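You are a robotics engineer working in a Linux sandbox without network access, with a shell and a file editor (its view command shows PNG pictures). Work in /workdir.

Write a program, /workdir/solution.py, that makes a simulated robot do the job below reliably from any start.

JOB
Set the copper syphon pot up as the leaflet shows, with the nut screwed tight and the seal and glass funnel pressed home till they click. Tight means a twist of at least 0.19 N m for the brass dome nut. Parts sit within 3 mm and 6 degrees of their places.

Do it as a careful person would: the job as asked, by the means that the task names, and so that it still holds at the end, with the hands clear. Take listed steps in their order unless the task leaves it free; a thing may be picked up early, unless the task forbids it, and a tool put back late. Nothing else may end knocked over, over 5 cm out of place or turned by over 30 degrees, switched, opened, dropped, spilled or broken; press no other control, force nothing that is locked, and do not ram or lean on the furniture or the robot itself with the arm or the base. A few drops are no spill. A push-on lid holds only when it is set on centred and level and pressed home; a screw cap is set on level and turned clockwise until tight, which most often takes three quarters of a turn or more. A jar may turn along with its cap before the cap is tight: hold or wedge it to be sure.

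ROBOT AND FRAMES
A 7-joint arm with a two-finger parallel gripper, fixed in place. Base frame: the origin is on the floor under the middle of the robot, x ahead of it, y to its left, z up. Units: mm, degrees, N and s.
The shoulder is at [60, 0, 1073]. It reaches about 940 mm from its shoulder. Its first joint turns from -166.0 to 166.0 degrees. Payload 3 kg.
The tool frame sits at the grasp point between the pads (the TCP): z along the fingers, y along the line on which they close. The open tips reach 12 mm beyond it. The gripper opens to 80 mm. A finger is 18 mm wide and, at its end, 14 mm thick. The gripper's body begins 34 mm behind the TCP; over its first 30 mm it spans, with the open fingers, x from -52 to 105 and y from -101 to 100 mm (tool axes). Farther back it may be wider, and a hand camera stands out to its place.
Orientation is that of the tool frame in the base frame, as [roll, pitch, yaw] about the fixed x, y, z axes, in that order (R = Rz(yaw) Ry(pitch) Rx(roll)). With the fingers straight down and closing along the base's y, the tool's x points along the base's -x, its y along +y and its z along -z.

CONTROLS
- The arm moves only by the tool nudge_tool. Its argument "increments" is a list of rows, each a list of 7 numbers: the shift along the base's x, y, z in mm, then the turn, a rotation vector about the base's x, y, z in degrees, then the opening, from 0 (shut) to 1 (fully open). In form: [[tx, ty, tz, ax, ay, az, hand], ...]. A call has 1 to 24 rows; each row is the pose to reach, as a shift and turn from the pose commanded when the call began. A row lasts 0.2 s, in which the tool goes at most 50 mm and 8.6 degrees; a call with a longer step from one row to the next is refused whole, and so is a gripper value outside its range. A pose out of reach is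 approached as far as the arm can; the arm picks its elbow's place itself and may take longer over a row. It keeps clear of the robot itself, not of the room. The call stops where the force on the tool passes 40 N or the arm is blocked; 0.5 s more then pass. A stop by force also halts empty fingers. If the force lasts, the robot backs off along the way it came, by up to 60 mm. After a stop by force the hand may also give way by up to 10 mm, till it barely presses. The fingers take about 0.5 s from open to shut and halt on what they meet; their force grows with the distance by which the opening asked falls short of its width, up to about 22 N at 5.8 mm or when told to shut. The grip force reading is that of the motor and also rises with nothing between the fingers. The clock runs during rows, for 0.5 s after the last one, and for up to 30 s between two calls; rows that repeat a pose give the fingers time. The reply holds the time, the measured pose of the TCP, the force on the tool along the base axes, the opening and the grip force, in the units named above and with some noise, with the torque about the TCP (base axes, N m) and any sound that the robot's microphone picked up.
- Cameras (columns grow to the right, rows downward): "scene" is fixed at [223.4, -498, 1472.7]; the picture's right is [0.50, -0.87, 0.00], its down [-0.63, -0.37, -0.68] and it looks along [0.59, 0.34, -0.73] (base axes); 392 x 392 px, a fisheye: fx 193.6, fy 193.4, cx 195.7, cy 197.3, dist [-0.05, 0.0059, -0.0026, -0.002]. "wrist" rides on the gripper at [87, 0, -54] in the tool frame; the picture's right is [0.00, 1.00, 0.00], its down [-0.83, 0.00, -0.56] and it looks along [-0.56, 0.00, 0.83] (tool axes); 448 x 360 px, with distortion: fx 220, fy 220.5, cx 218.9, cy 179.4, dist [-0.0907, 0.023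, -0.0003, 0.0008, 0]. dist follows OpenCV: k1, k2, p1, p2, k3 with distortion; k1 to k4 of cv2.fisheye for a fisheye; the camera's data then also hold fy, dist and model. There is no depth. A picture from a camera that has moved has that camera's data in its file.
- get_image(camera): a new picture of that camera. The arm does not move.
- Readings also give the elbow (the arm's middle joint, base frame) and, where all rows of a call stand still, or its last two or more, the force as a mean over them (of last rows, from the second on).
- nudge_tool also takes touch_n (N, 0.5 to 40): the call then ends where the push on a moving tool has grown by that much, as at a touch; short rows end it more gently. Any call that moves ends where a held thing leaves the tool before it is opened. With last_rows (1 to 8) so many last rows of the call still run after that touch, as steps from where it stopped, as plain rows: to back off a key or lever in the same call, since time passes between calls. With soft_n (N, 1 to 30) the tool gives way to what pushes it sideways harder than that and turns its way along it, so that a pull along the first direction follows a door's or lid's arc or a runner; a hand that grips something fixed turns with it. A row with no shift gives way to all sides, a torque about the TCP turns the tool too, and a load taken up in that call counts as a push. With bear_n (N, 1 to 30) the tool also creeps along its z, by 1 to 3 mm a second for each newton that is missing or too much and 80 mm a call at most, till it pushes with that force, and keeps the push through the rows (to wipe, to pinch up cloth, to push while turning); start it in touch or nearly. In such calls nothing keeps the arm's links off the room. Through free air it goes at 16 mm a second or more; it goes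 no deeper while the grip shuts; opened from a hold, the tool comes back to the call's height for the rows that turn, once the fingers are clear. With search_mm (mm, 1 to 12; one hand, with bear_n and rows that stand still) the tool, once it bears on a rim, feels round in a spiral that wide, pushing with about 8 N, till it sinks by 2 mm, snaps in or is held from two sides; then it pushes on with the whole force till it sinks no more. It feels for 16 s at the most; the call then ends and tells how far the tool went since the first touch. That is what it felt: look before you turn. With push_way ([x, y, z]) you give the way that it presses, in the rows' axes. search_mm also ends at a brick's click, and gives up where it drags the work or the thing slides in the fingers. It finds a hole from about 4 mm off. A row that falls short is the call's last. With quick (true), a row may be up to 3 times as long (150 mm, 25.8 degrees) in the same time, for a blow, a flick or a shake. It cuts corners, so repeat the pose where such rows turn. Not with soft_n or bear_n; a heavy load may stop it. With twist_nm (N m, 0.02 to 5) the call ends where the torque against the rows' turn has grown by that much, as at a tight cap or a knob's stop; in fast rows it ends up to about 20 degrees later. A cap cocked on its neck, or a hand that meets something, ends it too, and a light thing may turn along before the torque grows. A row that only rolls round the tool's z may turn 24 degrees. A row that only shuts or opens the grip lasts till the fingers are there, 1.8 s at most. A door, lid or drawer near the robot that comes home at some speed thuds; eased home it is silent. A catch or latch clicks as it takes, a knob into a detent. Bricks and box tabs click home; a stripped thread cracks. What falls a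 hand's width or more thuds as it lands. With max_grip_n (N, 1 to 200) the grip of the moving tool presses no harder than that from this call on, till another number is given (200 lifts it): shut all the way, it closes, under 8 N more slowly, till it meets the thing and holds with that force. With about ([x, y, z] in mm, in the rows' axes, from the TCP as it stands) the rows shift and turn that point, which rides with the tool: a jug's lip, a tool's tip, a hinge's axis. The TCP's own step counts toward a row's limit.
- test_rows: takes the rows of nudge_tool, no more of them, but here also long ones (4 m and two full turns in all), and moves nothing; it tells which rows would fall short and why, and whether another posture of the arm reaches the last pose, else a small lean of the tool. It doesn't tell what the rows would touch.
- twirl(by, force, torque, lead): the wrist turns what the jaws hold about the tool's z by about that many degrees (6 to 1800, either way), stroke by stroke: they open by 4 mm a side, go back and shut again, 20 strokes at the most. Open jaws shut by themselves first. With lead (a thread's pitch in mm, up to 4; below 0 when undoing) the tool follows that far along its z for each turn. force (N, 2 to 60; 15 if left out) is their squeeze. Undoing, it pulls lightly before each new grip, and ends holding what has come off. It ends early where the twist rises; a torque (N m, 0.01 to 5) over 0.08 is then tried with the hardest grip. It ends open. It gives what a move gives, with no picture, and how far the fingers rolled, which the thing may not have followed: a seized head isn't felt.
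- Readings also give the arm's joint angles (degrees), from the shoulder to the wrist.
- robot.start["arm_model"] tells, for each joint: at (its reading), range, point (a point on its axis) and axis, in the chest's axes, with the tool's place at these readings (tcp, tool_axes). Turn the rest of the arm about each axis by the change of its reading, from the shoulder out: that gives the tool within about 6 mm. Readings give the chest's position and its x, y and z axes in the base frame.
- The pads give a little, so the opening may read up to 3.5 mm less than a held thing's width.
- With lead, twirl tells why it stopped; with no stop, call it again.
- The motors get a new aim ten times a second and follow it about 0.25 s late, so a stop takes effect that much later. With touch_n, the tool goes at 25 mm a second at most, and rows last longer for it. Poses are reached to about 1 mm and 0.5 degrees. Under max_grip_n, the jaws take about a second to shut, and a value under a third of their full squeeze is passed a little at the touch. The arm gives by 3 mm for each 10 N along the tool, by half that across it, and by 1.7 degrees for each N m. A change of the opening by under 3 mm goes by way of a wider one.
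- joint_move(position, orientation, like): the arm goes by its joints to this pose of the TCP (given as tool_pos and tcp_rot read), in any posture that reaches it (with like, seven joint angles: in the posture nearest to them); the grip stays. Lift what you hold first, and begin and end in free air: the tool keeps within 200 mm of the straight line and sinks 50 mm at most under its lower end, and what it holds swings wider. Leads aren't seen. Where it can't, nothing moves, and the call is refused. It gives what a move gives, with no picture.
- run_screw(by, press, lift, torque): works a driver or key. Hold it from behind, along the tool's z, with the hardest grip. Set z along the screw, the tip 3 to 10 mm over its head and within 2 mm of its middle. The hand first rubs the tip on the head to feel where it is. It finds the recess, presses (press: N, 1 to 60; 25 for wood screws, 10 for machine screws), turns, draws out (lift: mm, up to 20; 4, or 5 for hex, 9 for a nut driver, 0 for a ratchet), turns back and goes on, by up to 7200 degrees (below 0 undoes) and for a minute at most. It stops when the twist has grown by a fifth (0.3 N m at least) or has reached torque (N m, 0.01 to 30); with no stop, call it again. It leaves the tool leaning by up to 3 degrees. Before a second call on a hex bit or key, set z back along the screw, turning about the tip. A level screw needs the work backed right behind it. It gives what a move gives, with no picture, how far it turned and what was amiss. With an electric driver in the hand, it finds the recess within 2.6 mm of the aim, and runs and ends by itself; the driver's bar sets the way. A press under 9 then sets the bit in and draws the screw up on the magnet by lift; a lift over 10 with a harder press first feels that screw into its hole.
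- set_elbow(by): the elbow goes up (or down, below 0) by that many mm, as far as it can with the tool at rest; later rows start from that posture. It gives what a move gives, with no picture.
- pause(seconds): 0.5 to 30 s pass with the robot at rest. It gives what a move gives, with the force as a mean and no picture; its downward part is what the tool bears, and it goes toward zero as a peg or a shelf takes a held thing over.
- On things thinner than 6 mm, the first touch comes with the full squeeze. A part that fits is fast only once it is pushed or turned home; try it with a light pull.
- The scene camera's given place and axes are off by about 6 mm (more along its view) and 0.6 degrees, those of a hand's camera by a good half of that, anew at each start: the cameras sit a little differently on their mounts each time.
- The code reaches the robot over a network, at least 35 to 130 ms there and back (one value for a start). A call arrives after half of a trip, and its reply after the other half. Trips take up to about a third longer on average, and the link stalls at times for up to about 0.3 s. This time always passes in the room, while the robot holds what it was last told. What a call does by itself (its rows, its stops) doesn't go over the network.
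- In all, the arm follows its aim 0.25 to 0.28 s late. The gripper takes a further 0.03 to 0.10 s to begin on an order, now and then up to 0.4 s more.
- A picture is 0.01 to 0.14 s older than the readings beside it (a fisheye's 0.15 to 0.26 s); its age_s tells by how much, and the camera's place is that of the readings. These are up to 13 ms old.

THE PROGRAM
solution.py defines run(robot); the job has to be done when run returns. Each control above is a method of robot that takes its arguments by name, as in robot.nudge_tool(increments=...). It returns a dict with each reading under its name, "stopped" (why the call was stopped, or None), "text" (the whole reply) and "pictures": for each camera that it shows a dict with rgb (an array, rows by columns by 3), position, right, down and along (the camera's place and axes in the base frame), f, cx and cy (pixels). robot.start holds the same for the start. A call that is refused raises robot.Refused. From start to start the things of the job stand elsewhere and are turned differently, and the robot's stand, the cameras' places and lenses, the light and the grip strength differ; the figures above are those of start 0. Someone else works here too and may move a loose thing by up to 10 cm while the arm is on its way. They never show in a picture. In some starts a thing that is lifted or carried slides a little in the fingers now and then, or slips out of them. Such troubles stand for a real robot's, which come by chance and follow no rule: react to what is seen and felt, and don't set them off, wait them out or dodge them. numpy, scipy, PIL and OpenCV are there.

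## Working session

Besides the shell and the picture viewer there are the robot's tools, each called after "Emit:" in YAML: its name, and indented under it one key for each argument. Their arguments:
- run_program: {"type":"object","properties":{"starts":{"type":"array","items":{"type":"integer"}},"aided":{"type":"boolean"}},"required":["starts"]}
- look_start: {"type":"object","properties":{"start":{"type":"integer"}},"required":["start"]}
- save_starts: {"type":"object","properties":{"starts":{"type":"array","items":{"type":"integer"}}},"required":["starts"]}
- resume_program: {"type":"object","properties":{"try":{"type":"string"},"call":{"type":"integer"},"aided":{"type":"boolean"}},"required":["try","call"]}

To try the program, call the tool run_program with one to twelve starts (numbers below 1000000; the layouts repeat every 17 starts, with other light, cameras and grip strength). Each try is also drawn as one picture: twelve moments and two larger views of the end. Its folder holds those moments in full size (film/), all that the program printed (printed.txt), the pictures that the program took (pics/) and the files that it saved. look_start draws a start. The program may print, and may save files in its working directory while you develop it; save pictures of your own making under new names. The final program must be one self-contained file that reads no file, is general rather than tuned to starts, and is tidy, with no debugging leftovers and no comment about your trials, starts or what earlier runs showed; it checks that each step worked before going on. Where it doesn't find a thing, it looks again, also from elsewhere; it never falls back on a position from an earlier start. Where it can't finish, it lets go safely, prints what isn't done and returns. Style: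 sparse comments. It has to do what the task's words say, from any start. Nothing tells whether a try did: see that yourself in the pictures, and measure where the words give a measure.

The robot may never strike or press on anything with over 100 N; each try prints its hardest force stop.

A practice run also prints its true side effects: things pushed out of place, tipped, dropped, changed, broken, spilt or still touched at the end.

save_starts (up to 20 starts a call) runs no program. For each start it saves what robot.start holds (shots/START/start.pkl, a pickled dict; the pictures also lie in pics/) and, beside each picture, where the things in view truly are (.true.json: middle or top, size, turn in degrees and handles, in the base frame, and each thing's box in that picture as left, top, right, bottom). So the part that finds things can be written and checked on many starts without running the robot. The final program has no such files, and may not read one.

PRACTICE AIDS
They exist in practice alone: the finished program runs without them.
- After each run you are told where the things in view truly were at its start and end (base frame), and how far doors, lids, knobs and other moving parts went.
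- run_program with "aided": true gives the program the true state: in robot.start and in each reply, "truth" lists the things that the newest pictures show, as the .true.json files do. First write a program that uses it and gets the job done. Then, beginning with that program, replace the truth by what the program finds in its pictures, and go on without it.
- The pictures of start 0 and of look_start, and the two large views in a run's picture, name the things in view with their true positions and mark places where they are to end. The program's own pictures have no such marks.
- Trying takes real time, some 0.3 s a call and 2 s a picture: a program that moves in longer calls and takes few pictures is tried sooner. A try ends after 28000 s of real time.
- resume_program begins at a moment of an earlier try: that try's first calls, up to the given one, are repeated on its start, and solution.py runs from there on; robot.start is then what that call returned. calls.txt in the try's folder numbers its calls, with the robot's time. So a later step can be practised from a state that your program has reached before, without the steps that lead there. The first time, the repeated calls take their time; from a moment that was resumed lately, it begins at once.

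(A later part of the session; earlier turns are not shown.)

Emit:
run_program:
  starts: [66,67,68,69,70,71,76,78]
  aided: true

```text
start 66: the program ran to its end; ended at 980 s after 407 calls; force stops 0; side effects: none; picture: runs/038_start66/film.png
truly, at the start (base frame, mm): copper spirit burner middle [638.0, 388.0, 769.0], turned -46.0 degrees; white wick holder middle [368.0, 718.0, 775.0], turned -30.0 degrees; steel snuffer middle [472.0, 361.0, 761.0], turned -77.0 degrees; steel windscreen middle [687.0, 272.0, 777.0], turned -16.0 degrees; copper fork arm middle [323.0, 590.0, 754.0], turned -42.0 degrees; collared glass globe middle [443.0, 700.0, 818.0], turned -30.0 degrees; white cloth filter middle [304.0, 763.0, 803.0], turned -30.0 degrees; copper syphon lid middle [758.0, 388.0, 764.0], turned -48.0 degrees; round handled stirrer middle [428.0, 765.0, 823.0], turned -30.0 degrees; brass dome nut middle [423.0, 445.0, 761.0], turned -82.0 degrees; red rubber seal middle [542.0, 314.0, 760.0], turned -55.0 degrees; small glass funnel middle [373.0, 778.0, 877.0], turned -30.0 degrees
truly, at the end (base frame, mm): copper spirit burner middle [547.0, 484.0, 782.0], turned 45.0 degrees; steel windscreen middle [547.0, 484.0, 814.0], turned 51.0 degrees; copper fork arm middle [521.0, 505.0, 944.0], turned -42.0 degrees; collared glass globe middle [547.0, 482.0, 905.0], turned -78.0 degrees; white cloth filter middle [547.0, 482.0, 1025.0], turned -55.0 degrees; copper syphon lid middle [547.0, 482.0, 1089.0], turned -31.0 degrees; brass dome nut middle [489.0, 534.0, 960.0], turned -122.0 degrees; red rubber seal middle [547.0, 482.0, 960.0], turned -49.0 degrees; small glass funnel middle [547.0, 482.0, 977.0],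 turned -55.0 degrees; walnut syphon stand middle [533.0, 496.0, 854.0], turned -41.0 degrees
The syphon pot is set up.

start 67: the program ran to its end; ended at 914 s after 419 calls; force stops 0; side effects: none; picture: runs/038_start67/film.png
truly, at the start (base frame, mm): copper spirit burner middle [630.0, 381.0, 769.0], turned -46.0 degrees; white wick holder middle [321.0, 704.0, 775.0], turned -51.0 degrees; steel snuffer middle [441.0, 414.0, 761.0], turned -56.0 degrees; steel windscreen middle [687.0, 279.0, 777.0], turned -26.0 degrees; copper fork arm middle [314.0, 561.0, 754.0], turned -61.0 degrees; collared glass globe middle [384.0, 660.0, 818.0], turned -51.0 degrees; white cloth filter middle [277.0, 769.0, 803.0], turned -51.0 degrees; copper syphon lid middle [762.0, 377.0, 764.0], turned -39.0 degrees; round handled stirrer middle [393.0, 726.0, 823.0], turned -51.0 degrees; brass dome nut middle [395.0, 465.0, 761.0], turned -73.0 degrees; red rubber seal middle [533.0, 304.0, 760.0], turned -59.0 degrees; small glass funnel middle [347.0, 758.0, 877.0], turned -51.0 degrees; walnut syphon stand middle [535.0, 493.0, 854.0], turned -45.0 degrees; beech drying board middle [356.0, 714.0, 810.0], turned -51.0 degrees
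truly, at the end (base frame, mm): copper spirit burner middle [548.0, 481.0, 782.0], turned 29.0 degrees; steel windscreen middle [549.0, 481.0, 814.0], turned 37.0 degrees; copper fork arm middle [523.0, 503.0, 944.0], turned -49.0 degrees; collared glass globe middle [545.0, 478.0, 905.0], turned -73.0 degrees; white cloth filter middle [545.0, 478.0, 1025.0], turned -71.0 degrees; copper syphon lid middle [545.0, 478.0, 1089.0], turned -27.0 degrees; brass dome nut middle [494.0, 535.0, 960.0], turned -92.0 degrees; red rubber seal middle [545.0, 478.0, 960.0], turned -48.0 degrees; small glass funnel middle [545.0, 478.0, 977.0], turned -73.0 degrees; walnut syphon stand middle [535.0, 493.0, 854.0], turned -46.0 degrees
The syphon pot is set up.

start 68: the program ran to its end; ended at 914 s after 408 calls; force stops 0; side effects: none; picture: runs/038_start68/film.png
truly, at the start (base frame, mm): copper spirit burner middle [637.0, 396.0, 769.0], turned -35.0 degrees; white wick holder middle [415.0, 712.0, 775.0], turned -25.0 degrees; steel snuffer middle [492.0, 338.0, 761.0], turned -68.0 degrees; steel windscreen middle [672.0, 263.0, 777.0], turned -36.0 degrees; copper fork arm middle [318.0, 610.0, 754.0], turned -32.0 degrees; collared glass globe middle [491.0, 700.0, 818.0], turned -25.0 degrees; white cloth filter middle [347.0, 750.0, 803.0], turned -25.0 degrees; copper syphon lid middle [757.0, 378.0, 764.0], turned -56.0 degrees; round handled stirrer middle [470.0, 763.0, 823.0], turned -25.0 degrees; brass dome nut middle [420.0, 578.0, 761.0], turned -54.0 degrees; red rubber seal middle [451.0, 400.0, 760.0], turned -37.0 degrees; small glass funnel middle [415.0, 771.0, 877.0], turned -25.0 degrees
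truly, at the end (base frame, mm): copper spirit burner middle [548.0, 481.0, 782.0], turned 147.0 degrees; steel windscreen middle [549.0, 481.0, 814.0], turned 27.0 degrees; copper fork arm middle [524.0, 504.0, 944.0], turned -48.0 degrees; collared glass globe middle [546.0, 480.0, 905.0], turned -96.0 degrees; white cloth filter middle [545.0, 480.0, 1025.0], turned -47.0 degrees; copper syphon lid middle [546.0, 479.0, 1089.0], turned -41.0 degrees; brass dome nut middle [495.0, 536.0, 960.0], turned -38.0 degrees; red rubber seal middle [546.0, 480.0, 960.0], turned -37.0 degrees; small glass funnel middle [546.0, 480.0, 977.0], turned -48.0 degrees; walnut syphon stand middle [535.0, 494.0, 854.0], turned -46.0 degrees
The syphon pot is set up.

start 69: the program ran to its end; ended at 916 s after 402 calls; force stops 0; side effects: none; picture: runs/038_start69/film.png
truly, at the start (base frame, mm): copper spirit burner middle [621.0, 378.0, 769.0], turned -47.0 degrees; white wick holder middle [367.0, 701.0, 775.0], turned -27.0 degrees; steel snuffer middle [462.0, 386.0, 761.0], turned -58.0 degrees; steel windscreen middle [676.0, 260.0, 777.0], turned -27.0 degrees; copper fork arm middle [306.0, 567.0, 754.0], turned -56.0 degrees; collared glass globe middle [443.0, 687.0, 818.0], turned -27.0 degrees; white cloth filter middle [300.0, 741.0, 803.0], turned -27.0 degrees; copper syphon lid middle [688.0, 444.0, 764.0], turned -44.0 degrees; round handled stirrer middle [423.0, 750.0, 823.0], turned -27.0 degrees; brass dome nut middle [424.0, 418.0, 761.0], turned -27.0 degrees; red rubber seal middle [505.0, 346.0, 760.0], turned -7.0 degrees; small glass funnel middle [368.0, 761.0, 877.0], turned -27.0 degrees; walnut syphon stand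 middle [535.0, 493.0, 854.0], turned -45.0 degrees; beech drying board middle [395.0, 725.0, 810.0], turned -27.0 degrees
truly, at the end (base frame, mm): copper spirit burner middle [548.0, 480.0, 782.0], turned 16.0 degrees; steel windscreen middle [548.0, 481.0, 814.0], turned 35.0 degrees; copper fork arm middle [524.0, 504.0, 944.0], turned -47.0 degrees; collared glass globe middle [546.0, 480.0, 905.0], turned -71.0 degrees; white cloth filter middle [546.0, 481.0, 1025.0], turned -50.0 degrees; copper syphon lid middle [546.0, 480.0, 1089.0], turned -92.0 degrees; round handled stirrer middle [608.0, 471.0, 838.0], turned 134.0 degrees; brass dome nut middle [495.0, 535.0, 960.0], turned -48.0 degrees; red rubber seal middle [546.0, 480.0, 960.0], turned 6.0 degrees; small glass funnel middle [546.0, 480.0, 977.0], turned -47.0 degrees; walnut syphon stand middle [535.0, 494.0, 854.0], turned -46.0 degrees
The syphon pot is set up.

start 70: the program ran to its end; ended at 1042 s after 462 calls; force stops 0; side effects: none; picture: runs/038_start70/film.png
truly, at the start (base frame, mm): copper spirit burner middle [621.0, 385.0, 769.0], turned -47.0 degrees; steel snuffer middle [508.0, 354.0, 761.0], turned -40.0 degrees; steel windscreen middle [648.0, 289.0, 777.0], turned -8.0 degrees; copper fork arm middle [334.0, 552.0, 754.0], turned -34.0 degrees; collared glass globe middle [436.0, 676.0, 818.0], turned -28.0 degrees; white cloth filter middle [294.0, 733.0, 803.0], turned -28.0 degrees; copper syphon lid middle [692.0, 439.0, 764.0], turned -54.0 degrees; round handled stirrer middle [418.0, 740.0, 823.0], turned -28.0 degrees; brass dome nut middle [407.0, 473.0, 761.0], turned -68.0 degrees; red rubber seal middle [567.0, 338.0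, 760.0], turned -50.0 degrees; small glass funnel middle [363.0, 751.0, 877.0], turned -28.0 degrees
truly, at the end (base frame, mm): copper spirit burner middle [548.0, 481.0, 782.0], turned -55.0 degrees; steel windscreen middle [548.0, 482.0, 814.0], turned 56.0 degrees; copper fork arm middle [523.0, 504.0, 944.0], turned -47.0 degrees; collared glass globe middle [545.0, 479.0, 905.0], turned -72.0 degrees; white cloth filter middle [546.0, 479.0, 1025.0], turned -61.0 degrees; copper syphon lid middle [545.0, 478.0, 1089.0], turned -101.0 degrees; brass dome nut middle [494.0, 535.0, 960.0], turned -89.0 degrees; red rubber seal middle [545.0, 479.0, 960.0], turned -36.0 degrees; small glass funnel middle [545.0, 479.0, 977.0], turned -47.0 degrees; walnut syphon stand middle [534.0, 493.0, 854.0], turned -45.0 degrees
seal: the fingers did not close on it
The syphon pot is set up.

start 71: the program ran to its end; ended at 1205 s after 558 calls; force stops 0; side effects: none; picture: runs/038_start71/film.png
truly, at the start (base frame, mm): copper spirit burner middle [644.0, 399.0, 769.0], turned -59.0 degrees; steel snuffer middle [453.0, 361.0, 761.0], turned -23.0 degrees; steel windscreen middle [628.0, 264.0, 777.0], turned -45.0 degrees; copper fork arm middle [363.0, 567.0, 754.0], turned -34.0 degrees; collared glass globe middle [435.0, 694.0, 818.0], turned -32.0 degrees; copper syphon lid middle [765.0, 347.0, 764.0], turned -41.0 degrees; brass dome nut middle [453.0, 429.0, 761.0], turned -74.0 degrees; red rubber seal middle [516.0, 313.0, 760.0], turned -29.0 degrees; small glass funnel middle [368.0, 774.0, 877.0], turned -32.0 degrees
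truly, at the end (base frame, mm): steel windscreen middle [544.0, 479.0, 814.0], turned 16.0 degrees; copper fork arm middle [520.0, 503.0, 944.0], turned -49.0 degrees; collared glass globe middle [542.0, 479.0, 905.0], turned -73.0 degrees; white cloth filter middle [542.0, 479.0, 1025.0], turned -61.0 degrees; copper syphon lid middle [542.0, 479.0, 1089.0], turned -29.0 degrees; brass dome nut middle [492.0, 536.0, 960.0], turned -95.0 degrees; red rubber seal middle [542.0, 479.0, 960.0], turned -6.0 degrees; small glass funnel middle [542.0, 479.0, 977.0], turned -61.0 degrees; walnut syphon stand middle [531.0, 493.0, 854.0], turned -48.0 degrees
fork arm: it slipped out of the fingers
stirrer: it does not go in
stirrer: it does not go in
The syphon pot is set up.

start 76: the program ran to its end; ended at 943 s after 428 calls; force stops 0; side effects: none; picture: runs/038_start76/film.png
truly, at the start (base frame, mm): copper spirit burner middle [636.0, 382.0, 769.0], turned -43.0 degrees; white wick holder middle [406.0, 698.0, 775.0], turned -36.0 degrees; steel snuffer middle [430.0, 434.0, 761.0], turned -40.0 degrees; steel windscreen middle [690.0, 311.0, 777.0], turned -24.0 degrees; copper fork arm middle [350.0, 621.0, 754.0], turned -36.0 degrees; collared glass globe middle [478.0, 672.0, 818.0], turned -36.0 degrees; white cloth filter middle [347.0, 749.0, 803.0], turned -36.0 degrees; copper syphon lid middle [747.0, 387.0, 764.0], turned -45.0 degrees; round handled stirrer middle [470.0, 738.0, 823.0], turned -36.0 degrees; brass dome nut middle [410.0, 545.0, 761.0], turned -50.0 degrees; red rubber seal middle [483.0, 375.0, 760.0], turned -40.0 degrees; small glass funnel middle [417.0, 757.0, 877.0], turned -36.0 degrees
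truly, at the end (base frame, mm): copper spirit burner middle [548.0, 480.0, 782.0], turned 139.0 degrees; steel windscreen middle [547.0, 480.0, 814.0], turned 39.0 degrees; copper fork arm middle [524.0, 503.0, 944.0], turned -47.0 degrees; collared glass globe middle [547.0, 480.0, 905.0], turned -119.0 degrees; white cloth filter middle [547.0, 479.0, 1025.0], turned -59.0 degrees; copper syphon lid middle [546.0, 480.0, 1089.0], turned -31.0 degrees; brass dome nut middle [494.0, 535.0, 960.0], turned -36.0 degrees; red rubber seal middle [547.0, 480.0, 960.0], turned -37.0 degrees; small glass funnel middle [547.0, 480.0, 977.0], turned -59.0 degrees; walnut syphon stand middle [535.0, 493.0, 854.0], turned -45.0 degrees
truly, parts that move: dial turns from 0 (shut) to 355 (open) degrees: 0 at the start, 0 to 0 on the way, 0 at the end
The syphon pot is set up.

start 78: the program ran to its end; ended at 1129 s after 518 calls; force stops 0; side effects: vac paddle is still touched; picture: runs/038_start78/film.png
truly, at the start (base frame, mm): copper spirit burner middle [644.0, 380.0, 769.0], turned -46.0 degrees; white wick holder middle [369.0, 691.0, 775.0], turned -64.0 degrees; steel snuffer middle [497.0, 349.0, 761.0], turned -12.0 degrees; steel windscreen middle [696.0, 249.0, 777.0], turned -19.0 degrees; copper fork arm middle [304.0, 547.0, 754.0], turned -64.0 degrees; collared glass globe middle [422.0, 635.0, 818.0], turned -64.0 degrees; white cloth filter middle [340.0, 764.0, 803.0], turned -64.0 degrees; copper syphon lid middle [778.0, 340.0, 764.0], turned -41.0 degrees; round handled stirrer middle [444.0, 697.0, 823.0], turned -64.0 degrees; brass dome nut middle [433.0, 415.0, 761.0], turned -39.0 degrees; red rubber seal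 middle [547.0, 300.0, 760.0], turned -13.0 degrees; small glass funnel middle [406.0, 738.0, 877.0], turned -64.0 degrees; walnut syphon stand middle [535.0, 493.0, 854.0], turned -45.0 degrees
truly, at the end (base frame, mm): copper spirit burner middle [547.0, 481.0, 782.0], turned 53.0 degrees; steel snuffer middle [547.0, 480.0, 822.0], turned 1.0 degrees; steel windscreen middle [547.0, 481.0, 814.0], turned 44.0 degrees; copper fork arm middle [523.0, 503.0, 944.0], turned -48.0 degrees; collared glass globe middle [545.0, 480.0, 905.0], turned -107.0 degrees; white cloth filter middle [545.0, 480.0, 1025.0], turned -60.0 degrees; copper syphon lid middle [545.0, 480.0, 1089.0], turned -29.0 degrees; round handled stirrer middle [653.0, 424.0, 894.0], turned 132.0 degrees; brass dome nut middle [494.0, 535.0, 960.0], turned -66.0 degrees; red rubber seal middle [545.0, 480.0, 960.0], turned -2.0 degrees; small glass funnel middle [545.0, 480.0, 977.0], turned -84.0 degrees; walnut syphon stand middle [535.0, 494.0, 854.0], turned -46.0 degrees; leaflet middle [850.0, 517.0, 883.0], turned -48.0 degrees; flask cup middle [678.0, 835.0, 982.0], turned -45.0 degrees; beech drying board middle [406.0, 693.0, 810.0], turned -63.0 degrees; vacuum flask middle [678.0, 835.0, 876.0], turned -45.0 degrees
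stirrer: it does not go in
stirrer: it does not go in
stirrer: it does not go in
stirrer: no clear way
stirrer: it does not go in
stirrer: it does not go in
Stopped: the stirrer would not go in its place. Not done: stirrer.
Withdrawing: no clear way
Withdrawing: no clear way
Withdrawing: no clear way
```

```bash
cd /workdir; N=12 python3 dev/sum.py 038; grep -n "stirrer" runs/038_start78/log.txt | head -5; sed -n "$(grep -n '== stirrer pick' runs/038_start78/log.txt | head -1 | cut -d: -f1),\$p" runs/038_start78/log.txt | cut -c1-200 | head -120
```

```text
038_start66 real 1092 grip 34.10 nut .26 d55 search for sti | The syphon pot is set up.
  nut pick s28 [158] see nut NONE q 0.07
  nut pick s30 [164] see nut NONE q
038_start67 real 978. grip 25.10 nut .01 .15 .14 .23 d70 search sti | The syphon pot is set up.
038_start68 real 1006 grip 24.00 nut .22 d62 search for sti | The syphon pot is set up.
038_start69 real 987. grip 30.40 nut .10 .12 .18 .18 .24 d63 search | The syphon pot is set up.
  stirrer plac s61 [396] hold err [2.1 -1.6 0.6] tilt 3.0/0 yaw 134.7/134.0 [95.7 0.8 79.8] q 0.42 0.46 0.45 0.42 0.49 0.51 0.46 SLID 6.0
038_start70 real 1133 grip 30.70 nut .19 .18 .25 d69 search snu | The syphon pot is set up.
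  seal REGROUP s43 [278] == seal REGROUP seal: the fingers did not close on it t 683.50
  seal REGROUP s45 [286] see seal NONE q 0.01
  seal REGROUP s47 [292] see seal NONE q
038_start71 real 1350 grip 21.10 nut .18 .12 .14 .10 .08 .13 .20 .11 .14 .08 .19 .13 .14 .13 .16 .05 .11 .15 .16 .14 .22 d88 search bur sti sti sti | The syphon pot is set up.
  snuffer pick s15 [88] see snuffer NONE q 0.00
  snuffer pick s17 [94] see snuffer NONE q
  fork arm pic s30 [157] {} [343.6 580.2 807.9] F [0.0 -0.3 -0.1] w 0.00 stopped in row 6: the held thing left the tool; the commanded pose is
  fork arm REG s30 [157] == fork arm REGROUP fork arm: it slipped out of the fingers t 340.60
  fork arm REG s34 [170] see fork arm NONE q
  fork arm pla s40 [197] hold err [0.3 0.4 0.0] tilt 0.2/1 yaw -44.6/-45.0 [-1.2 20.0 17.4] q 0.09 0.22 0.57 0.57 0.15 0.67 0.67 SLID 4.2
  stirrer REGR s84 [504] == stirrer REGROUP stirrer: it does not go in t 1073.90
  stirrer REGR s89 [527] == stirrer REGROUP stirrer: it does not go in t 1134.70
038_start76 real 1006 grip 31.70 nut .17 .24 d60 search sti | The syphon pot is set up.
  seal pick s41 [260] see seal NONE q 0.01
  seal pick s43 [266] see seal NONE q
038_start78 real 1304 grip 36.80 nut .19 .35 d50 search sti sti sti sti sti | Withdrawing: no clear way
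  snuffer pick s14 [81] see snuffer NONE q 0.01
  snuffer pick s16 [87] see snuffer NONE q
  stirrer REGR s68 [417] == stirrer REGROUP stirrer: it does not go in t 915.60
  stirrer REGR s73 [442] == stirrer REGROUP stirrer: it does not go in t 975.60
  stirrer plac s76 [453] hold err [-1.6 2.3 3.8] tilt 2.0/2 yaw 134.4/132.0 [96.1 0.2 74.0] q 0.53 0.53 0.57 0.53 0.64 0.61 0.58 SLID 5.1
  stirrer REGR s78 [467] == stirrer REGROUP stirrer: it does not go in t 1023.20
  stirrer REGR s78 [468] == stirrer REGROUP stirrer: no clear way t 1026.60
  stirrer REGR s83 [494] == stirrer REGROUP stirrer: it does not go in t 1078.70
13:[20] see stirrer err [0.5, -0.0, 0.0] tilt 0.0/0 yaw -63.5/-64.0 q 0.57
279:[385] == stirrer pick  t 839.70
281:[388] see stirrer err [0.3, -0.5, 0.0] tilt 0.0/0 yaw -59.6/-63.0 q 0.68
284:[399] == stirrer place  t 862.70
298:[417] == stirrer REGROUP stirrer: it does not go in t 915.60
[385] == stirrer pick  t 839.70
[387]   shot 64
[388] see stirrer err [0.3, -0.5, 0.0] tilt 0.0/0 yaw -59.6/-63.0 q 0.68
[396]   shot 65
[399] picked 4.10 lean 50 yaw -18.57 q 0.69
[399] == stirrer place  t 862.70
[403]   shot 66
[404] hold err [-2.0, 1.6, 3.6] tilt 1.3/2 yaw 134.8/135.0 [91.3, 0.2, 81.5] q 0.49 0.49 0.49 0.49 0.58 0.56 0.56
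[404] follow stand err [0.4, -0.4, 2.6] tilt 0.0/0 yaw -45.7/-46.0 q 0.62
[409]   shot 67
[410] hold err [-1.2, 1.6, 3.0] tilt 0.2/4 yaw 134.5/134.0 [91.3, 0.2, 81.5] q 0.57 0.56 0.54 0.54 0.60 0.59 0.59
[410] follow stand err [0.3, -0.6, 2.6] tilt 0.0/0 yaw -45.9/-46.0 q 0.45
[412]    nudge_tool {'touch_n': 3} [613.0, 464.8, 900.1] F [0.4, 1.0, -1.0] w 4.10 stopped in row 22: the force on the tool changed by as much as was ask  
[412] depth 9.91 off [0.1, -0.0]
[413]   shot 68
[414] hold err [-1.4, 1.7, 3.0] tilt 0.1/3 yaw 134.0/134.0 [91.3, 0.2, 81.5] q 0.46 0.47 0.46 0.43 0.53 0.51 0.51
[415]    nudge_tool {'bear_n': 3} [613.0, 465.1, 899.4] F [-0.86, -0.45, 2.61] w 4.10   
[416]    nudge_tool {'bear_n': 6, 'search_mm': 3} [612.0, 470.5, 893.4] F [-1.14, 0.1, 5.57] w 4.10 stopped in row 8: it sank and bears again, or is held from two sides;   
[417]    nudge_tool {'touch_n': 3} [612.0, 470.5, 893.4] F [-2.5, -3.2, -0.5] w 4.10 stopped in row 3: the force on the tool changed by as much as was aske  
[417] == stirrer REGROUP stirrer: it does not go in t 915.60
[418] SEEK stand
[421]   shot 69
[424]   shot 70
[425] see stand err [-0.5, -0.8, 2.6] tilt 0.0/0 yaw -46.2/-46.0 q 0.71
[425] == stirrer place  t 933.90
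[427]    joint_move  [447.8, 377.4, 1272.1] F [-0.5, 0.3, 0.6] w 4.10   
[428]    joint_move  [565.7, 358.9, 1272.4] F [-0.1, -0.4, -0.2] w 4.10   
[430]   shot 71
[431] hold err [-1.4, 1.6, 4.4] tilt 2.0/2 yaw 135.1/134.0 [93.4, 0.2, 78.3] q 0.51 0.55 0.56 0.55 0.59 0.60 0.58
[431] follow stand err [0.0, -0.1, 2.6] tilt 0.0/0 yaw -45.6/-46.0 q 0.59
[435]   shot 72
[436] hold err [-1.1, 1.3, 3.6] tilt 0.1/4 yaw 134.4/133.0 [93.4, 0.2, 78.3] q 0.62 0.61 0.57 0.56 0.64 0.58 0.58
[436] follow stand err [-0.0, -0.2, 2.6] tilt 0.0/0 yaw -45.6/-46.0 q 0.43
[437]    nudge_tool {'touch_n': 3} [612.3, 465.4, 933.7] F [0.0, -0.4, 0.5] w 4.10 stopped in row 4: the force on the tool changed by as much as was aske  
[437] depth 43.99 off [-0.3, -0.1]
[438]   shot 73
[439] hold err [-1.0, 1.4, 3.9] tilt 0.1/4 yaw 134.4/133.0 [93.4, 0.2, 78.3] q 0.61 0.61 0.56 0.56 0.62 0.57 0.57
[440]    nudge_tool {'bear_n': 3} [612.9, 464.4, 928.0] F [1.1, -1.17, 0.4] w 4.10   
[441]    nudge_tool {'bear_n': 6, 'search_mm': 3} [613.2, 470.0, 893.5] F [0.24, -0.22, 4.23] w 4.10 stopped in row 8: it sank and bears again, or is held from two sides;   
[442]    nudge_tool {'touch_n': 3} [613.2, 469.9, 893.5] F [-1.0, -0.8, 0.1] w 4.10 stopped in row 2: the force on the tool changed by as much as was aske  
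[442] == stirrer REGROUP stirrer: it does not go in t 975.60
[443] SEEK stand
[446]   shot 74
[449]   shot 75
[450] see stand err [-0.6, -1.0, 2.6] tilt 0.0/0 yaw -46.0/-46.0 q 0.72
[450] == stirrer place  t 993.80
[452]   shot 76
[453] hold err [-1.6, 2.3, 3.8] tilt 2.0/2 yaw 134.4/132.0 [96.1, 0.2, 74.0] q 0.53 0.53 0.57 0.53 0.64 0.61 0.58
[453] follow stand err [0.2, -0.0, 2.6] tilt 0.0/0 yaw -45.6/-46.0 q 0.57
[458]   shot 77
[459] hold err [-1.1, 1.4, 4.1] tilt 0.2/4 yaw 134.4/132.0 [96.1, 0.2, 74.0] q 0.63 0.63 0.63 0.56 0.63 0.63 0.56
[459] follow stand err [0.2, -0.0, 2.6] tilt 0.0/0 yaw -45.4/-46.0 q 0.41
[462]    nudge_tool {'touch_n': 3} [613.5, 465.7, 934.8] F [-0.2, 0.2, 1.0] w 4.10 stopped in row 4: the force on the tool changed by as much as was aske  
[462] depth 45.72 off [-0.0, 0.3]
[463]   shot 78
[464] hold err [-1.7, 1.9, 4.8] tilt 0.2/4 yaw 134.4/132.0 [96.1, 0.2, 74.0] q 0.62 0.62 0.62 0.56 0.63 0.63 0.57
[465]    nudge_tool {'bear_n': 3} [613.5, 465.1, 933.7] F [0.35, -0.87, 2.38] w 4.10   
[466]    nudge_tool {'bear_n': 6, 'search_mm': 3} [613.3, 464.5, 903.5] F [0.42, -0.93, 2.04] w 4.10 stopped in row 8: it sank and bears again, or is held from two sides;   
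[467]    nudge_tool {'touch_n': 3} [613.2, 464.6, 903.2] F [-0.5, -0.3, 0.5] w 4.10 stopped in row 3: the force on the tool changed by as much as was aske  
[467] == stirrer REGROUP stirrer: it does not go in t 1023.20
[468] == stirrer REGROUP stirrer: no clear way t 1026.60
[468] SEEK stand
[471]   shot 79
[474]   shot 80
[475] see stand err [-0.4, -0.7, 2.6] tilt 0.0/0 yaw -46.0/-46.0 q 0.72
[475] == stirrer place  t 1041.80
[477]   shot 81
[478] hold err [-2.0, 2.1, 4.7] tilt 0.4/4 yaw 134.0/132.0 [96.1, 0.2, 74.0] q 0.56 0.58 0.58 0.56 0.59 0.58 0.57
[478] follow stand err [0.4, 0.2, 2.6] tilt 0.0/0 yaw -45.8/-46.0 q 0.55
[483]   shot 82
[484] hold err [-1.4, 2.4, 4.8] tilt 0.3/3 yaw 134.2/132.0 [96.1, 0.2, 74.0] q 0.61 0.62 0.63 0.57 0.64 0.63 0.56
[484] follow stand err [0.2, -0.0, 2.6] tilt 0.0/0 yaw -45.6/-46.0 q 0.45
[489]    nudge_tool {'touch_n': 3} [613.4, 465.1, 906.4] F [0.6, -0.7, -0.1] w 4.10 stopped in row 18: the force on the tool changed by as much as was ask  
[489] depth 17.30 off [0.4, -0.2]
[490]   shot 83
[491] hold err [-2.1, 2.2, 4.3] tilt 0.1/4 yaw 134.4/133.0 [96.1, 0.2, 74.0] q 0.53 0.54 0.54 0.50 0.57 0.56 0.48
[492]    nudge_tool {'bear_n': 3} [613.0, 464.9, 902.6] F [0.11, -0.86, 1.6] w 4.10   
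[493]    nudge_tool {'bear_n': 6, 'search_mm': 3} [612.2, 466.0, 895.4] F [-1.1, 0.69, 5.18] w 4.10 stopped in row 8: it sank and bears again, or is held from two sides;   
[494]    nudge_tool {'touch_n': 3} [612.1, 466.0, 895.1] F [-1.1, 1.0, 0.9] w 4.10 stopped in row 2: the force on the tool changed by as much as was aske  
[494] == stirrer REGROUP stirrer: it does not go in t 1078.70
[495] SEEK stand
[498]   shot 84
[501]   shot 85
[502] see stand err [-0.3, -1.0, 2.6] tilt 0.0/0 yaw -45.8/-46.0 q 0.70
[502] == stirrer place  t 1097.00
[504]   shot 86
[505] hold err [-2.2, 3.1, 4.5] tilt 0.2/3 yaw 134.0/132.0 [96.1, 0.2, 74.0] q 0.51 0.55 0.52 0.52 0.57 0.58 0.57
[505] follow stand err [0.0, -0.5, 2.6] tilt 0.0/0 yaw -45.6/-46.0 q 0.55
[510]   shot 87
[511] hold err [-2.6, 3.1, 4.9] tilt 0.2/3 yaw 134.5/132.0 [96.1, 0.2, 74.0] q 0.58 0.58 0.59 0.55 0.61 0.61 0.56
[511] follow stand err [0.1, -0.4, 2.6] tilt 0.0/0 yaw -45.5/-46.0 q 0.43
[512]    nudge_tool {'touch_n': 3} [612.5, 464.5, 912.8] F [-0.4, 0.4, -0.4] w 4.10 stopped in row 15: the force on the tool changed by as much as was ask  
[512] depth 23.71 off [-1.0, -0.7]
[513]   shot 88
[514] hold err [-1.9, 2.9, 4.7] tilt 0.4/3 yaw 134.4/132.0 [96.1, 0.2, 74.0] q 0.51 0.53 0.50 0.50 0.53 0.53 0.46
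[515]    nudge_tool {'bear_n': 3} [613.0, 464.4, 907.0] F [-0.97, 1.57, 0.75] w 4.10   
[516]    nudge_tool {'bear_n': 6, 'search_mm': 3} [611.8, 467.1, 893.8] F [-1.17, 1.73, 3.82] w 4.10 stopped in row 8: it sank and bears again, or is held from two sides;   
[517]    nudge_tool {'touch_n': 3} [611.8, 467.1, 893.8] F [-0.2, -0.8, -0.1] w 4.10 stopped in row 3: the force on the tool changed by as much as was aske  
[518] real 1304.69 cpu 177.68
```

View /workdir/runs/038_start78/film.png

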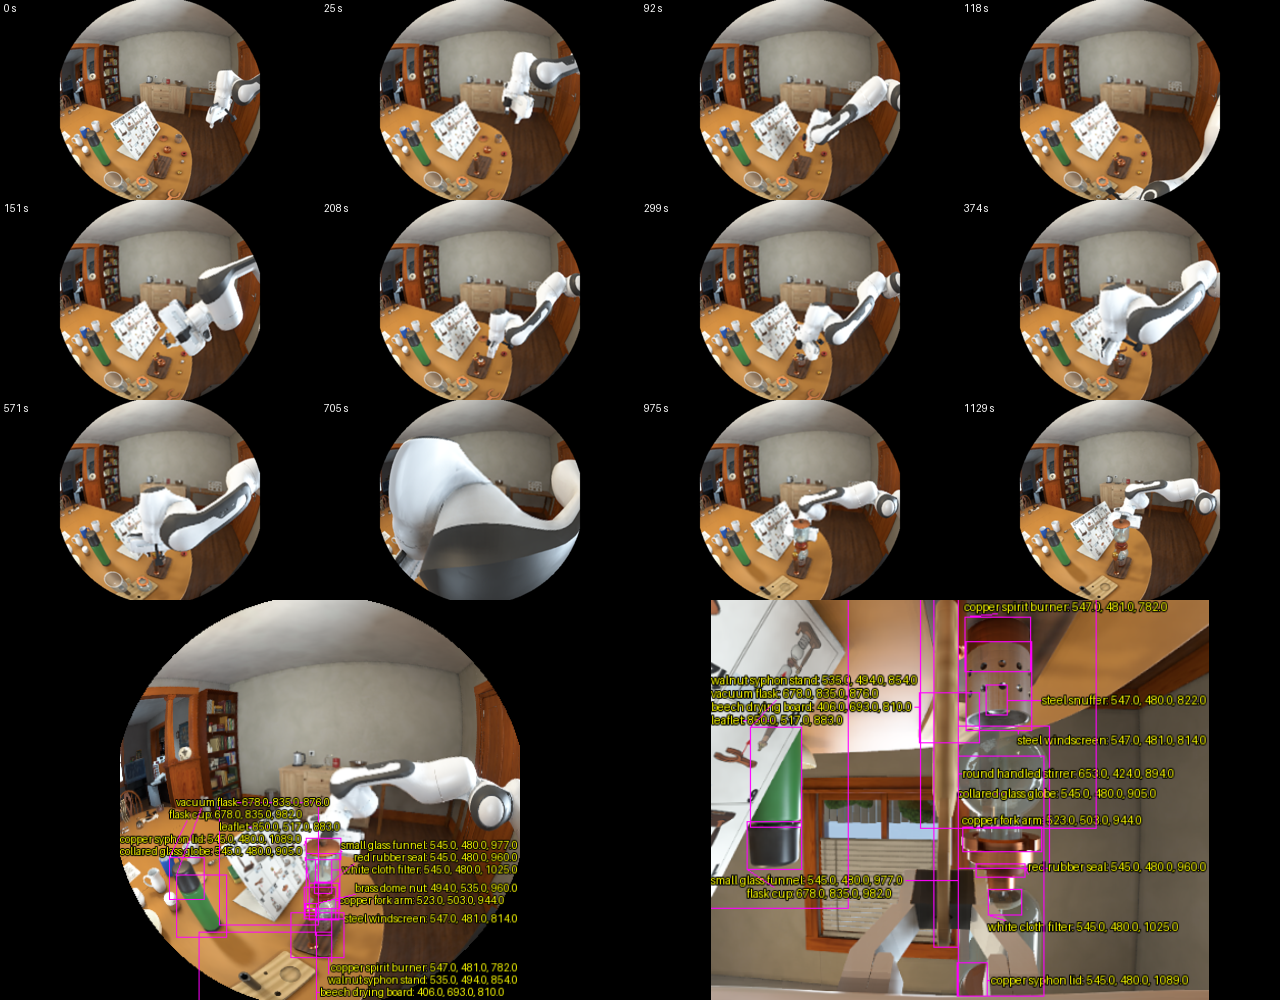

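```bash
cd /workdir && for r in runs/038_start{66,67,68,69,70,71,76} runs/037_start{54,55,56,57}; do echo "## $r"; sed -n "$(grep -n '== stirrer pick' $r/log.txt | head -1 | cut -d: -f1),\$p" $r/log.txt | grep -v "shot\|follow\|SEEK\|joint_move" | cut -c1-135 | head -16; done
```

```text
## runs/038_start66
[365] == stirrer pick  t 879.90
[369] see stirrer err [-1.4, 2.7, 0.0] tilt 0.0/0 yaw -29.9/-30.0 q 0.76
[383] picked 3.80 lean 40 yaw 113.40 q 0.60
[383] == stirrer place  t 914.90
[387] hold err [-1.9, 1.6, 1.6] tilt 1.6/0 yaw 139.3/-41.0 [78.2, -0.1, 96.1] q 0.52 0.55 0.55 0.51 0.61 0.59 0.58
[393] hold err [-1.1, 1.1, 1.6] tilt 0.2/2 yaw 139.3/-41.0 [78.2, -0.1, 96.1] q 0.67 0.67 0.67 0.62 0.67 0.66 0.67
[396]    nudge_tool {'touch_n': 3} [611.9, 475.3, 894.1] F [-0.9, 0.8, 0.2] w 3.80 stopped in row 24: the force on the tool changed by 
[396] depth 2.27 off [-0.6, 0.1]
[398] hold err [-1.3, 1.7, 2.3] tilt 0.2/2 yaw 139.2/-41.0 [78.2, -0.1, 96.1] q 0.57 0.57 0.57 0.58 0.61 0.60 0.59
[399]    nudge_tool {'bear_n': 3} [612.0, 475.4, 894.1] F [-0.31, 0.11, 2.78] w 3.80   
[400]    nudge_tool {'bear_n': 6, 'search_mm': 3} [613.5, 476.1, 893.5] F [-1.64, -0.19, 5.86] w 3.80   
[400] depth after 1.74
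[400] release 1.74
[405] see stirrer err [0.9, -0.7, -0.0] tilt 0.0/0 yaw -38.6/-40.0 q 0.69
[405] placed err [0.9, -0.7, -0.0] tilt 0.0/0 yaw -38.6/-40.0 off seat [-0.2, -0.5, 0.0] q 
[407] real 1092.95 cpu 175.00
## runs/038_start67
[377] == stirrer pick  t 830.40
[381] see stirrer err [-0.1, -0.3, 0.0] tilt 0.0/0 yaw -50.9/-51.0 q 0.63
[397] picked 4.00 lean 50 yaw 99.75 q 0.51
[397] == stirrer place  t 864.30
[401] hold err [3.5, -2.7, 0.4] tilt 0.3/5 yaw 134.1/-46.0 [91.2, -0.4, 85.3] q 0.56 0.58 0.58 0.56 0.61 0.59 0.56
[406] hold err [2.8, -3.0, -0.0] tilt 0.3/5 yaw 134.2/-46.0 [91.2, -0.4, 85.3] q 0.59 0.60 0.58 0.56 0.61 0.59 0.57
[408]    nudge_tool {'touch_n': 3} [613.7, 464.6, 904.7] F [-0.2, -1.5, -1.9] w 4.00 stopped in row 21: the force on the tool changed b
[408] depth 12.04 off [0.0, -0.1]
[410] hold err [3.9, -3.3, 0.4] tilt 0.1/4 yaw 134.3/-46.0 [91.2, -0.4, 85.3] q 0.55 0.55 0.55 0.53 0.59 0.61 0.56
[411]    nudge_tool {'bear_n': 3} [614.1, 465.0, 904.4] F [-0.3, -0.39, 2.62] w 4.00   
[412]    nudge_tool {'bear_n': 6, 'search_mm': 3} [615.5, 463.5, 894.8] F [0.32, -1.95, 5.04] w 4.00 stopped in row 8: it sank and bear
[413]    nudge_tool {'touch_n': 3} [615.5, 463.3, 894.3] F [-0.8, -0.3, -1.2] w 4.00 stopped in row 3: the force on the tool changed by
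[413] depth after 1.59
[413] release 1.59
[417] see stirrer err [0.1, -0.4, -0.0] tilt 0.0/0 yaw -40.8/-46.0 q 0.69
[417] placed err [0.1, -0.4, -0.0] tilt 0.0/0 yaw -40.8/-46.0 off seat [-0.4, -0.4, 0.0] q 
## runs/038_start68
[366] == stirrer pick  t 823.00
[369] see stirrer err [1.7, 0.3, 0.0] tilt 0.0/0 yaw -25.5/-25.0 q 0.62
[381] picked 3.90 lean 40 yaw 20.26 q 0.59
[381] == stirrer place  t 846.40
[386] hold err [0.6, -1.0, 0.5] tilt 0.2/3 yaw 134.5/135.0 [77.2, 0.1, 99.3] q 0.55 0.55 0.55 0.51 0.57 0.53 0.56
[393] hold err [1.2, -0.3, 0.5] tilt 0.4/2 yaw 134.1/134.0 [77.2, 0.1, 99.3] q 0.58 0.58 0.58 0.56 0.63 0.61 0.58
[395]    nudge_tool {'touch_n': 3} [611.8, 466.9, 933.1] F [-0.6, -0.1, 0.0] w 3.90 stopped in row 8: the force on the tool changed by 
[395] depth 39.38 off [-0.8, 0.5]
[397] hold err [0.5, -0.6, 0.5] tilt 0.2/3 yaw 134.0/134.0 [77.2, 0.1, 99.3] q 0.57 0.57 0.59 0.58 0.61 0.61 0.60
[398]    nudge_tool {'bear_n': 3} [611.7, 466.7, 924.7] F [-1.03, 0.42, 0.16] w 3.90   
[399]    nudge_tool {'bear_n': 6, 'search_mm': 3} [614.8, 465.9, 893.0] F [-0.03, -1.17, 4.91] w 3.90   
[399] depth after -0.72
[399] release -0.72
[406] see stirrer err [0.3, -0.3, -0.0] tilt 0.0/0 yaw -43.3/135.0 q 0.65
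[406] placed err [0.3, -0.3, -0.0] tilt 0.0/0 yaw -43.3/135.0 off seat [0.0, 0.3, 0.0] q 
[408] real 1006.80 cpu 143.07
## runs/038_start69
[359] == stirrer pick  t 833.80
[362] see stirrer err [-0.0, -0.5, 0.0] tilt 0.0/0 yaw -27.9/-27.0 q 0.68
[378] picked 4.10 lean 50 yaw 2.35 q 0.70
[378] == stirrer place  t 864.30
[383] hold err [0.6, -0.0, 2.7] tilt 0.2/0 yaw 134.5/134.0 [90.8, 0.2, 83.2] q 0.54 0.56 0.53 0.53 0.64 0.58 0.58
[391] hold err [0.7, -0.2, 2.6] tilt 0.4/0 yaw 134.2/134.0 [90.8, 0.2, 83.2] q 0.55 0.55 0.53 0.53 0.58 0.56 0.55
[394]    nudge_tool {'touch_n': 3} [612.3, 465.4, 893.3] F [-0.6, 0.1, 0.4] w 4.10 stopped in row 24: the force on the tool changed by 
[394] depth 2.23 off [-0.3, -0.2]
[396] hold err [2.1, -1.6, 0.6] tilt 3.0/0 yaw 134.7/134.0 [95.7, 0.8, 79.8] q 0.42 0.46 0.45 0.42 0.49 0.51 0.46
[396] depth after 0.66
[396] release 0.66
[400] see stirrer err [0.8, -1.0, -0.0] tilt 0.0/0 yaw -42.1/134.0 q 0.56
[400] placed err [0.8, -1.0, -0.0] tilt 0.0/0 yaw -42.1/134.0 off seat [-0.0, -0.0, 0.0] q 
[402] real 987.41 cpu 161.74
## runs/038_start70
[418] == stirrer pick  t 959.20
[421] see stirrer err [1.1, -0.1, 0.0] tilt 0.0/0 yaw -28.2/-28.0 q 0.56
[437] picked 4.00 lean 50 yaw -0.28 q 0.00
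[437] == stirrer place  t 990.00
[442] hold err [-0.4, 0.2, 0.3] tilt 0.1/0 yaw 134.6/135.0 [92.3, 0.0, 84.8] q 0.52 0.56 0.54 0.53 0.58 0.57 0.53
[448] hold err [-0.8, -0.2, 1.6] tilt 0.3/0 yaw 135.8/135.0 [91.8, 0.0, 84.0] q 0.46 0.47 0.46 0.47 0.58 0.48 0.46
[454]    nudge_tool {'touch_n': 3} [612.9, 466.5, 893.4] F [-0.5, -1.1, 0.0] w 4.00 stopped in row 3: the force on the tool changed by 
[454] depth 1.08 off [0.4, 0.5]
[456] hold err [0.1, 0.0, 1.1] tilt 0.1/1 yaw 134.2/133.0 [91.8, 0.0, 84.0] q 0.52 0.53 0.50 0.44 0.54 0.51 0.49
[456] depth after 1.09
[456] release 1.09
[460] see stirrer err [0.5, -0.8, -0.0] tilt 0.0/0 yaw -44.4/133.0 q 0.57
[460] placed err [0.5, -0.8, -0.0] tilt 0.0/0 yaw -44.4/133.0 off seat [0.0, 0.0, 0.0] q 
[462] real 1133.68 cpu 181.96
## runs/038_start71
[468] == stirrer pick  t 988.00
[471] see stirrer err [-0.2, -0.3, 0.0] tilt 0.0/0 yaw -33.0/-32.0 q 0.64
[484] picked 4.40 lean 50 yaw 4.55 q 0.57
[484] == stirrer place  t 1014.10
[489] hold err [0.6, 0.4, 3.5] tilt 1.0/0 yaw 134.2/133.0 [90.5, -0.0, 81.9] q 0.49 0.49 0.46 0.46 0.62 0.59 0.57
[494] hold err [0.1, -0.2, 3.8] tilt 0.2/1 yaw 132.4/131.0 [90.5, -0.0, 81.9] q 0.56 0.56 0.55 0.52 0.60 0.60 0.55
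[499]    nudge_tool {'touch_n': 3} [608.3, 461.4, 893.2] F [0.4, -0.1, 0.6] w 4.30 stopped in row 24: the force on the tool changed by 
[499] depth 3.31 off [0.4, -0.2]
[501] hold err [0.2, -0.5, 3.3] tilt 0.1/1 yaw 132.4/131.0 [90.5, -0.0, 81.9] q 0.47 0.49 0.49 0.47 0.54 0.54 0.53
[502]    nudge_tool {'bear_n': 3} [608.7, 461.5, 893.2] F [-0.37, -0.35, 3.23] w 4.30   
[503]    nudge_tool {'bear_n': 6, 'search_mm': 3} [607.8, 458.7, 892.0] F [-0.45, -0.54, 5.86] w 4.40   
[504]    nudge_tool {'touch_n': 3} [607.4, 458.6, 892.1] F [1.7, 0.5, -1.0] w 4.40 stopped in row 3: the force on the tool changed by a
[504] == stirrer REGROUP stirrer: it does not go in t 1073.90
[512] see stand err [-0.4, -0.5, 2.6] tilt 0.0/0 yaw -48.2/-48.0 q 0.62
[512] == stirrer place  t 1091.80
[515] hold err [0.1, -0.1, 3.7] tilt 0.2/1 yaw 131.7/130.0 [89.6, -0.1, 80.8] q 0.49 0.55 0.51 0.51 0.60 0.59 0.59
## runs/038_start76
[384] == stirrer pick  t 857.20
[387] see stirrer err [-0.2, -0.3, 0.0] tilt 0.0/0 yaw -35.7/-36.0 q 0.70
[400] picked 4.00 lean 50 yaw 3.55 q 0.58
[400] == stirrer place  t 884.60
[405] hold err [2.0, -2.6, 0.3] tilt 0.4/3 yaw 135.4/135.0 [90.5, 0.4, 85.8] q 0.65 0.66 0.61 0.60 0.67 0.60 0.61
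[412] hold err [2.6, -2.6, 0.5] tilt 0.4/4 yaw 135.4/135.0 [90.5, 0.4, 85.8] q 0.66 0.69 0.64 0.63 0.70 0.64 0.63
[417]    nudge_tool {'touch_n': 3} [613.9, 465.5, 902.6] F [-0.6, -1.1, -0.7] w 4.00 stopped in row 22: the force on the tool changed b
[417] depth 10.09 off [-0.4, -0.2]
[419] hold err [2.5, -2.7, 0.6] tilt 0.4/4 yaw 134.5/135.0 [90.5, 0.4, 85.8] q 0.45 0.47 0.45 0.43 0.52 0.52 0.50
[420]    nudge_tool {'bear_n': 3} [613.6, 465.8, 901.7] F [0.33, -2.44, 2.48] w 4.00   
[421]    nudge_tool {'bear_n': 6, 'search_mm': 3} [614.1, 463.5, 892.6] F [0.23, -1.95, 4.35] w 4.00 stopped in row 8: it sank and bear
[421] depth after 0.21
[421] release 0.21
[426] see stirrer err [-0.2, -0.6, -0.0] tilt 0.0/0 yaw -41.5/135.0 q 0.66
[426] placed err [-0.2, -0.6, -0.0] tilt 0.0/0 yaw -41.5/135.0 off seat [-0.3, -0.3, 0.0] q 
[428] real 1006.91 cpu 158.94
## runs/037_start54
[428] == stirrer pick  t 1094.70
[431] see stirrer err [-0.0, -0.1, 0.0] tilt 0.0/0 yaw -30.9/-32.0 q 0.69
[443] picked 3.80 lean 50 yaw 7.43 q 0.65
[443] == stirrer place  t 1124.10
[448] hold err [-0.5, 0.3, 0.3] tilt 0.6/0 yaw 135.4/135.0 [91.0, 0.2, 86.2] q 0.51 0.53 0.55 0.50 0.62 0.60 0.56
[453] hold err [-0.1, 0.4, 0.3] tilt 0.2/1 yaw 135.0/135.0 [91.0, 0.2, 86.2] q 0.64 0.64 0.59 0.60 0.67 0.61 0.61
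[458]    nudge_tool {'touch_n': 3} [613.6, 466.2, 932.3] F [0.6, 0.0, 0.1] w 3.80 stopped in row 8: the force on the tool changed by as
[458] depth 39.16 off [-0.4, 0.3]
[460] hold err [0.3, -0.0, 0.2] tilt 0.3/1 yaw 134.6/134.0 [91.0, 0.2, 86.2] q 0.59 0.57 0.58 0.57 0.60 0.58 0.58
[461]    nudge_tool {'bear_n': 3} [613.1, 465.8, 925.2] F [-0.8, -0.22, 0.29] w 3.80   
[462]    nudge_tool {'bear_n': 6, 'search_mm': 3} [612.3, 463.2, 893.1] F [-0.31, -0.27, 5.1] w 3.80   
[462] depth after 0.04
[462] release 0.04
[468] see stirrer err [-0.2, -0.4, -0.0] tilt 0.0/0 yaw -42.0/135.0 q 0.66
[468] placed err [-0.2, -0.4, -0.0] tilt 0.0/0 yaw -42.0/135.0 off seat [0.3, 0.3, 0.0] q 
[470] real 1927.09 cpu 287.05
## runs/037_start55
[400] == stirrer pick  t 863.00
[403] see stirrer err [-0.1, 0.2, 0.0] tilt 0.0/0 yaw -15.3/-15.0 q 0.66
[418] picked 4.00 lean 50 yaw 6.63 q 0.00
[418] == stirrer place  t 889.30
[426] hold err [-0.1, 0.7, 0.6] tilt 0.2/0 yaw 133.2/133.0 [91.8, -0.0, 85.1] q 0.60 0.61 0.60 0.58 0.65 0.62 0.60
[431] hold err [0.2, 0.2, 0.2] tilt 0.2/0 yaw 133.3/133.0 [91.8, -0.0, 85.1] q 0.55 0.55 0.51 0.51 0.60 0.57 0.55
[437]    nudge_tool {'touch_n': 3} [611.8, 468.4, 893.2] F [0.4, -1.2, 0.3] w 4.00 stopped in row 4: the force on the tool changed by a
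[437] depth 0.20 off [-0.8, 0.4]
[437] depth after 0.20
[437] release 0.20
[441] see stirrer err [0.2, -0.1, -0.0] tilt 0.0/0 yaw -42.0/133.0 q 0.62
[441] placed err [0.2, -0.1, -0.0] tilt 0.0/0 yaw -42.0/133.0 off seat [-0.4, -0.4, 0.0] q 
[443] real 1483.27 cpu 178.34
## runs/037_start56
[353] == stirrer pick  t 831.60
[356] see stirrer err [-1.0, -0.3, 0.0] tilt 0.0/0 yaw -23.6/-24.0 q 0.63
[372] picked 3.80 lean 50 yaw 10.82 q 0.66
[372] == stirrer place  t 862.70
[377] hold err [0.1, -0.6, 0.2] tilt 0.2/0 yaw 133.3/133.0 [92.4, -0.0, 85.0] q 0.56 0.61 0.58 0.53 0.61 0.59 0.53
[381] hold err [1.0, -0.7, 0.3] tilt 0.2/0 yaw 133.7/134.0 [92.4, -0.0, 85.0] q 0.54 0.54 0.49 0.50 0.56 0.54 0.52
[384]    nudge_tool {'touch_n': 3} [613.6, 467.6, 894.0] F [-0.7, -0.1, 0.1] w 3.80 stopped in row 3: the force on the tool changed by 
[384] depth 0.58 off [0.1, 0.0]
[384] depth after 0.58
[384] release 0.58
[388] see stirrer err [-0.1, -0.2, -0.0] tilt 0.0/0 yaw -44.1/133.0 q 0.65
[388] placed err [-0.1, -0.2, -0.0] tilt 0.0/0 yaw -44.1/133.0 off seat [-0.1, -0.1, 0.0] q 
[390] real 1485.88 cpu 178.41
## runs/037_start57
[347] == stirrer pick  t 855.20
[353] see stirrer err [-0.0, -0.7, 0.0] tilt 0.0/0 yaw -47.9/-47.0 q 0.61
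[366] picked 4.10 lean 50 yaw 93.96 q 0.62
[366] == stirrer place  t 896.40
[370] hold err [0.4, -0.0, 0.4] tilt 0.1/0 yaw 133.9/-45.0 [92.2, -0.4, 84.6] q 0.58 0.58 0.58 0.57 0.62 0.61 0.57
[375] hold err [-0.0, -0.6, 0.3] tilt 0.4/1 yaw 133.9/-45.0 [92.2, -0.4, 84.6] q 0.59 0.59 0.60 0.60 0.63 0.60 0.61
[381]    nudge_tool {'touch_n': 3} [613.2, 465.1, 893.1] F [0.2, 0.6, 0.7] w 4.10 stopped in row 4: the force on the tool changed by as
[381] depth 0.08 off [0.1, -0.3]
[381] depth after 0.08
[381] release 0.08
[385] see stirrer err [0.5, 0.0, -0.0] tilt 0.0/0 yaw -43.4/-46.0 q 0.68
[385] placed err [0.5, 0.0, -0.0] tilt 0.0/0 yaw -43.4/-46.0 off seat [-0.5, -0.4, 0.0] q 
[387] real 1504.68 cpu 205.93
```

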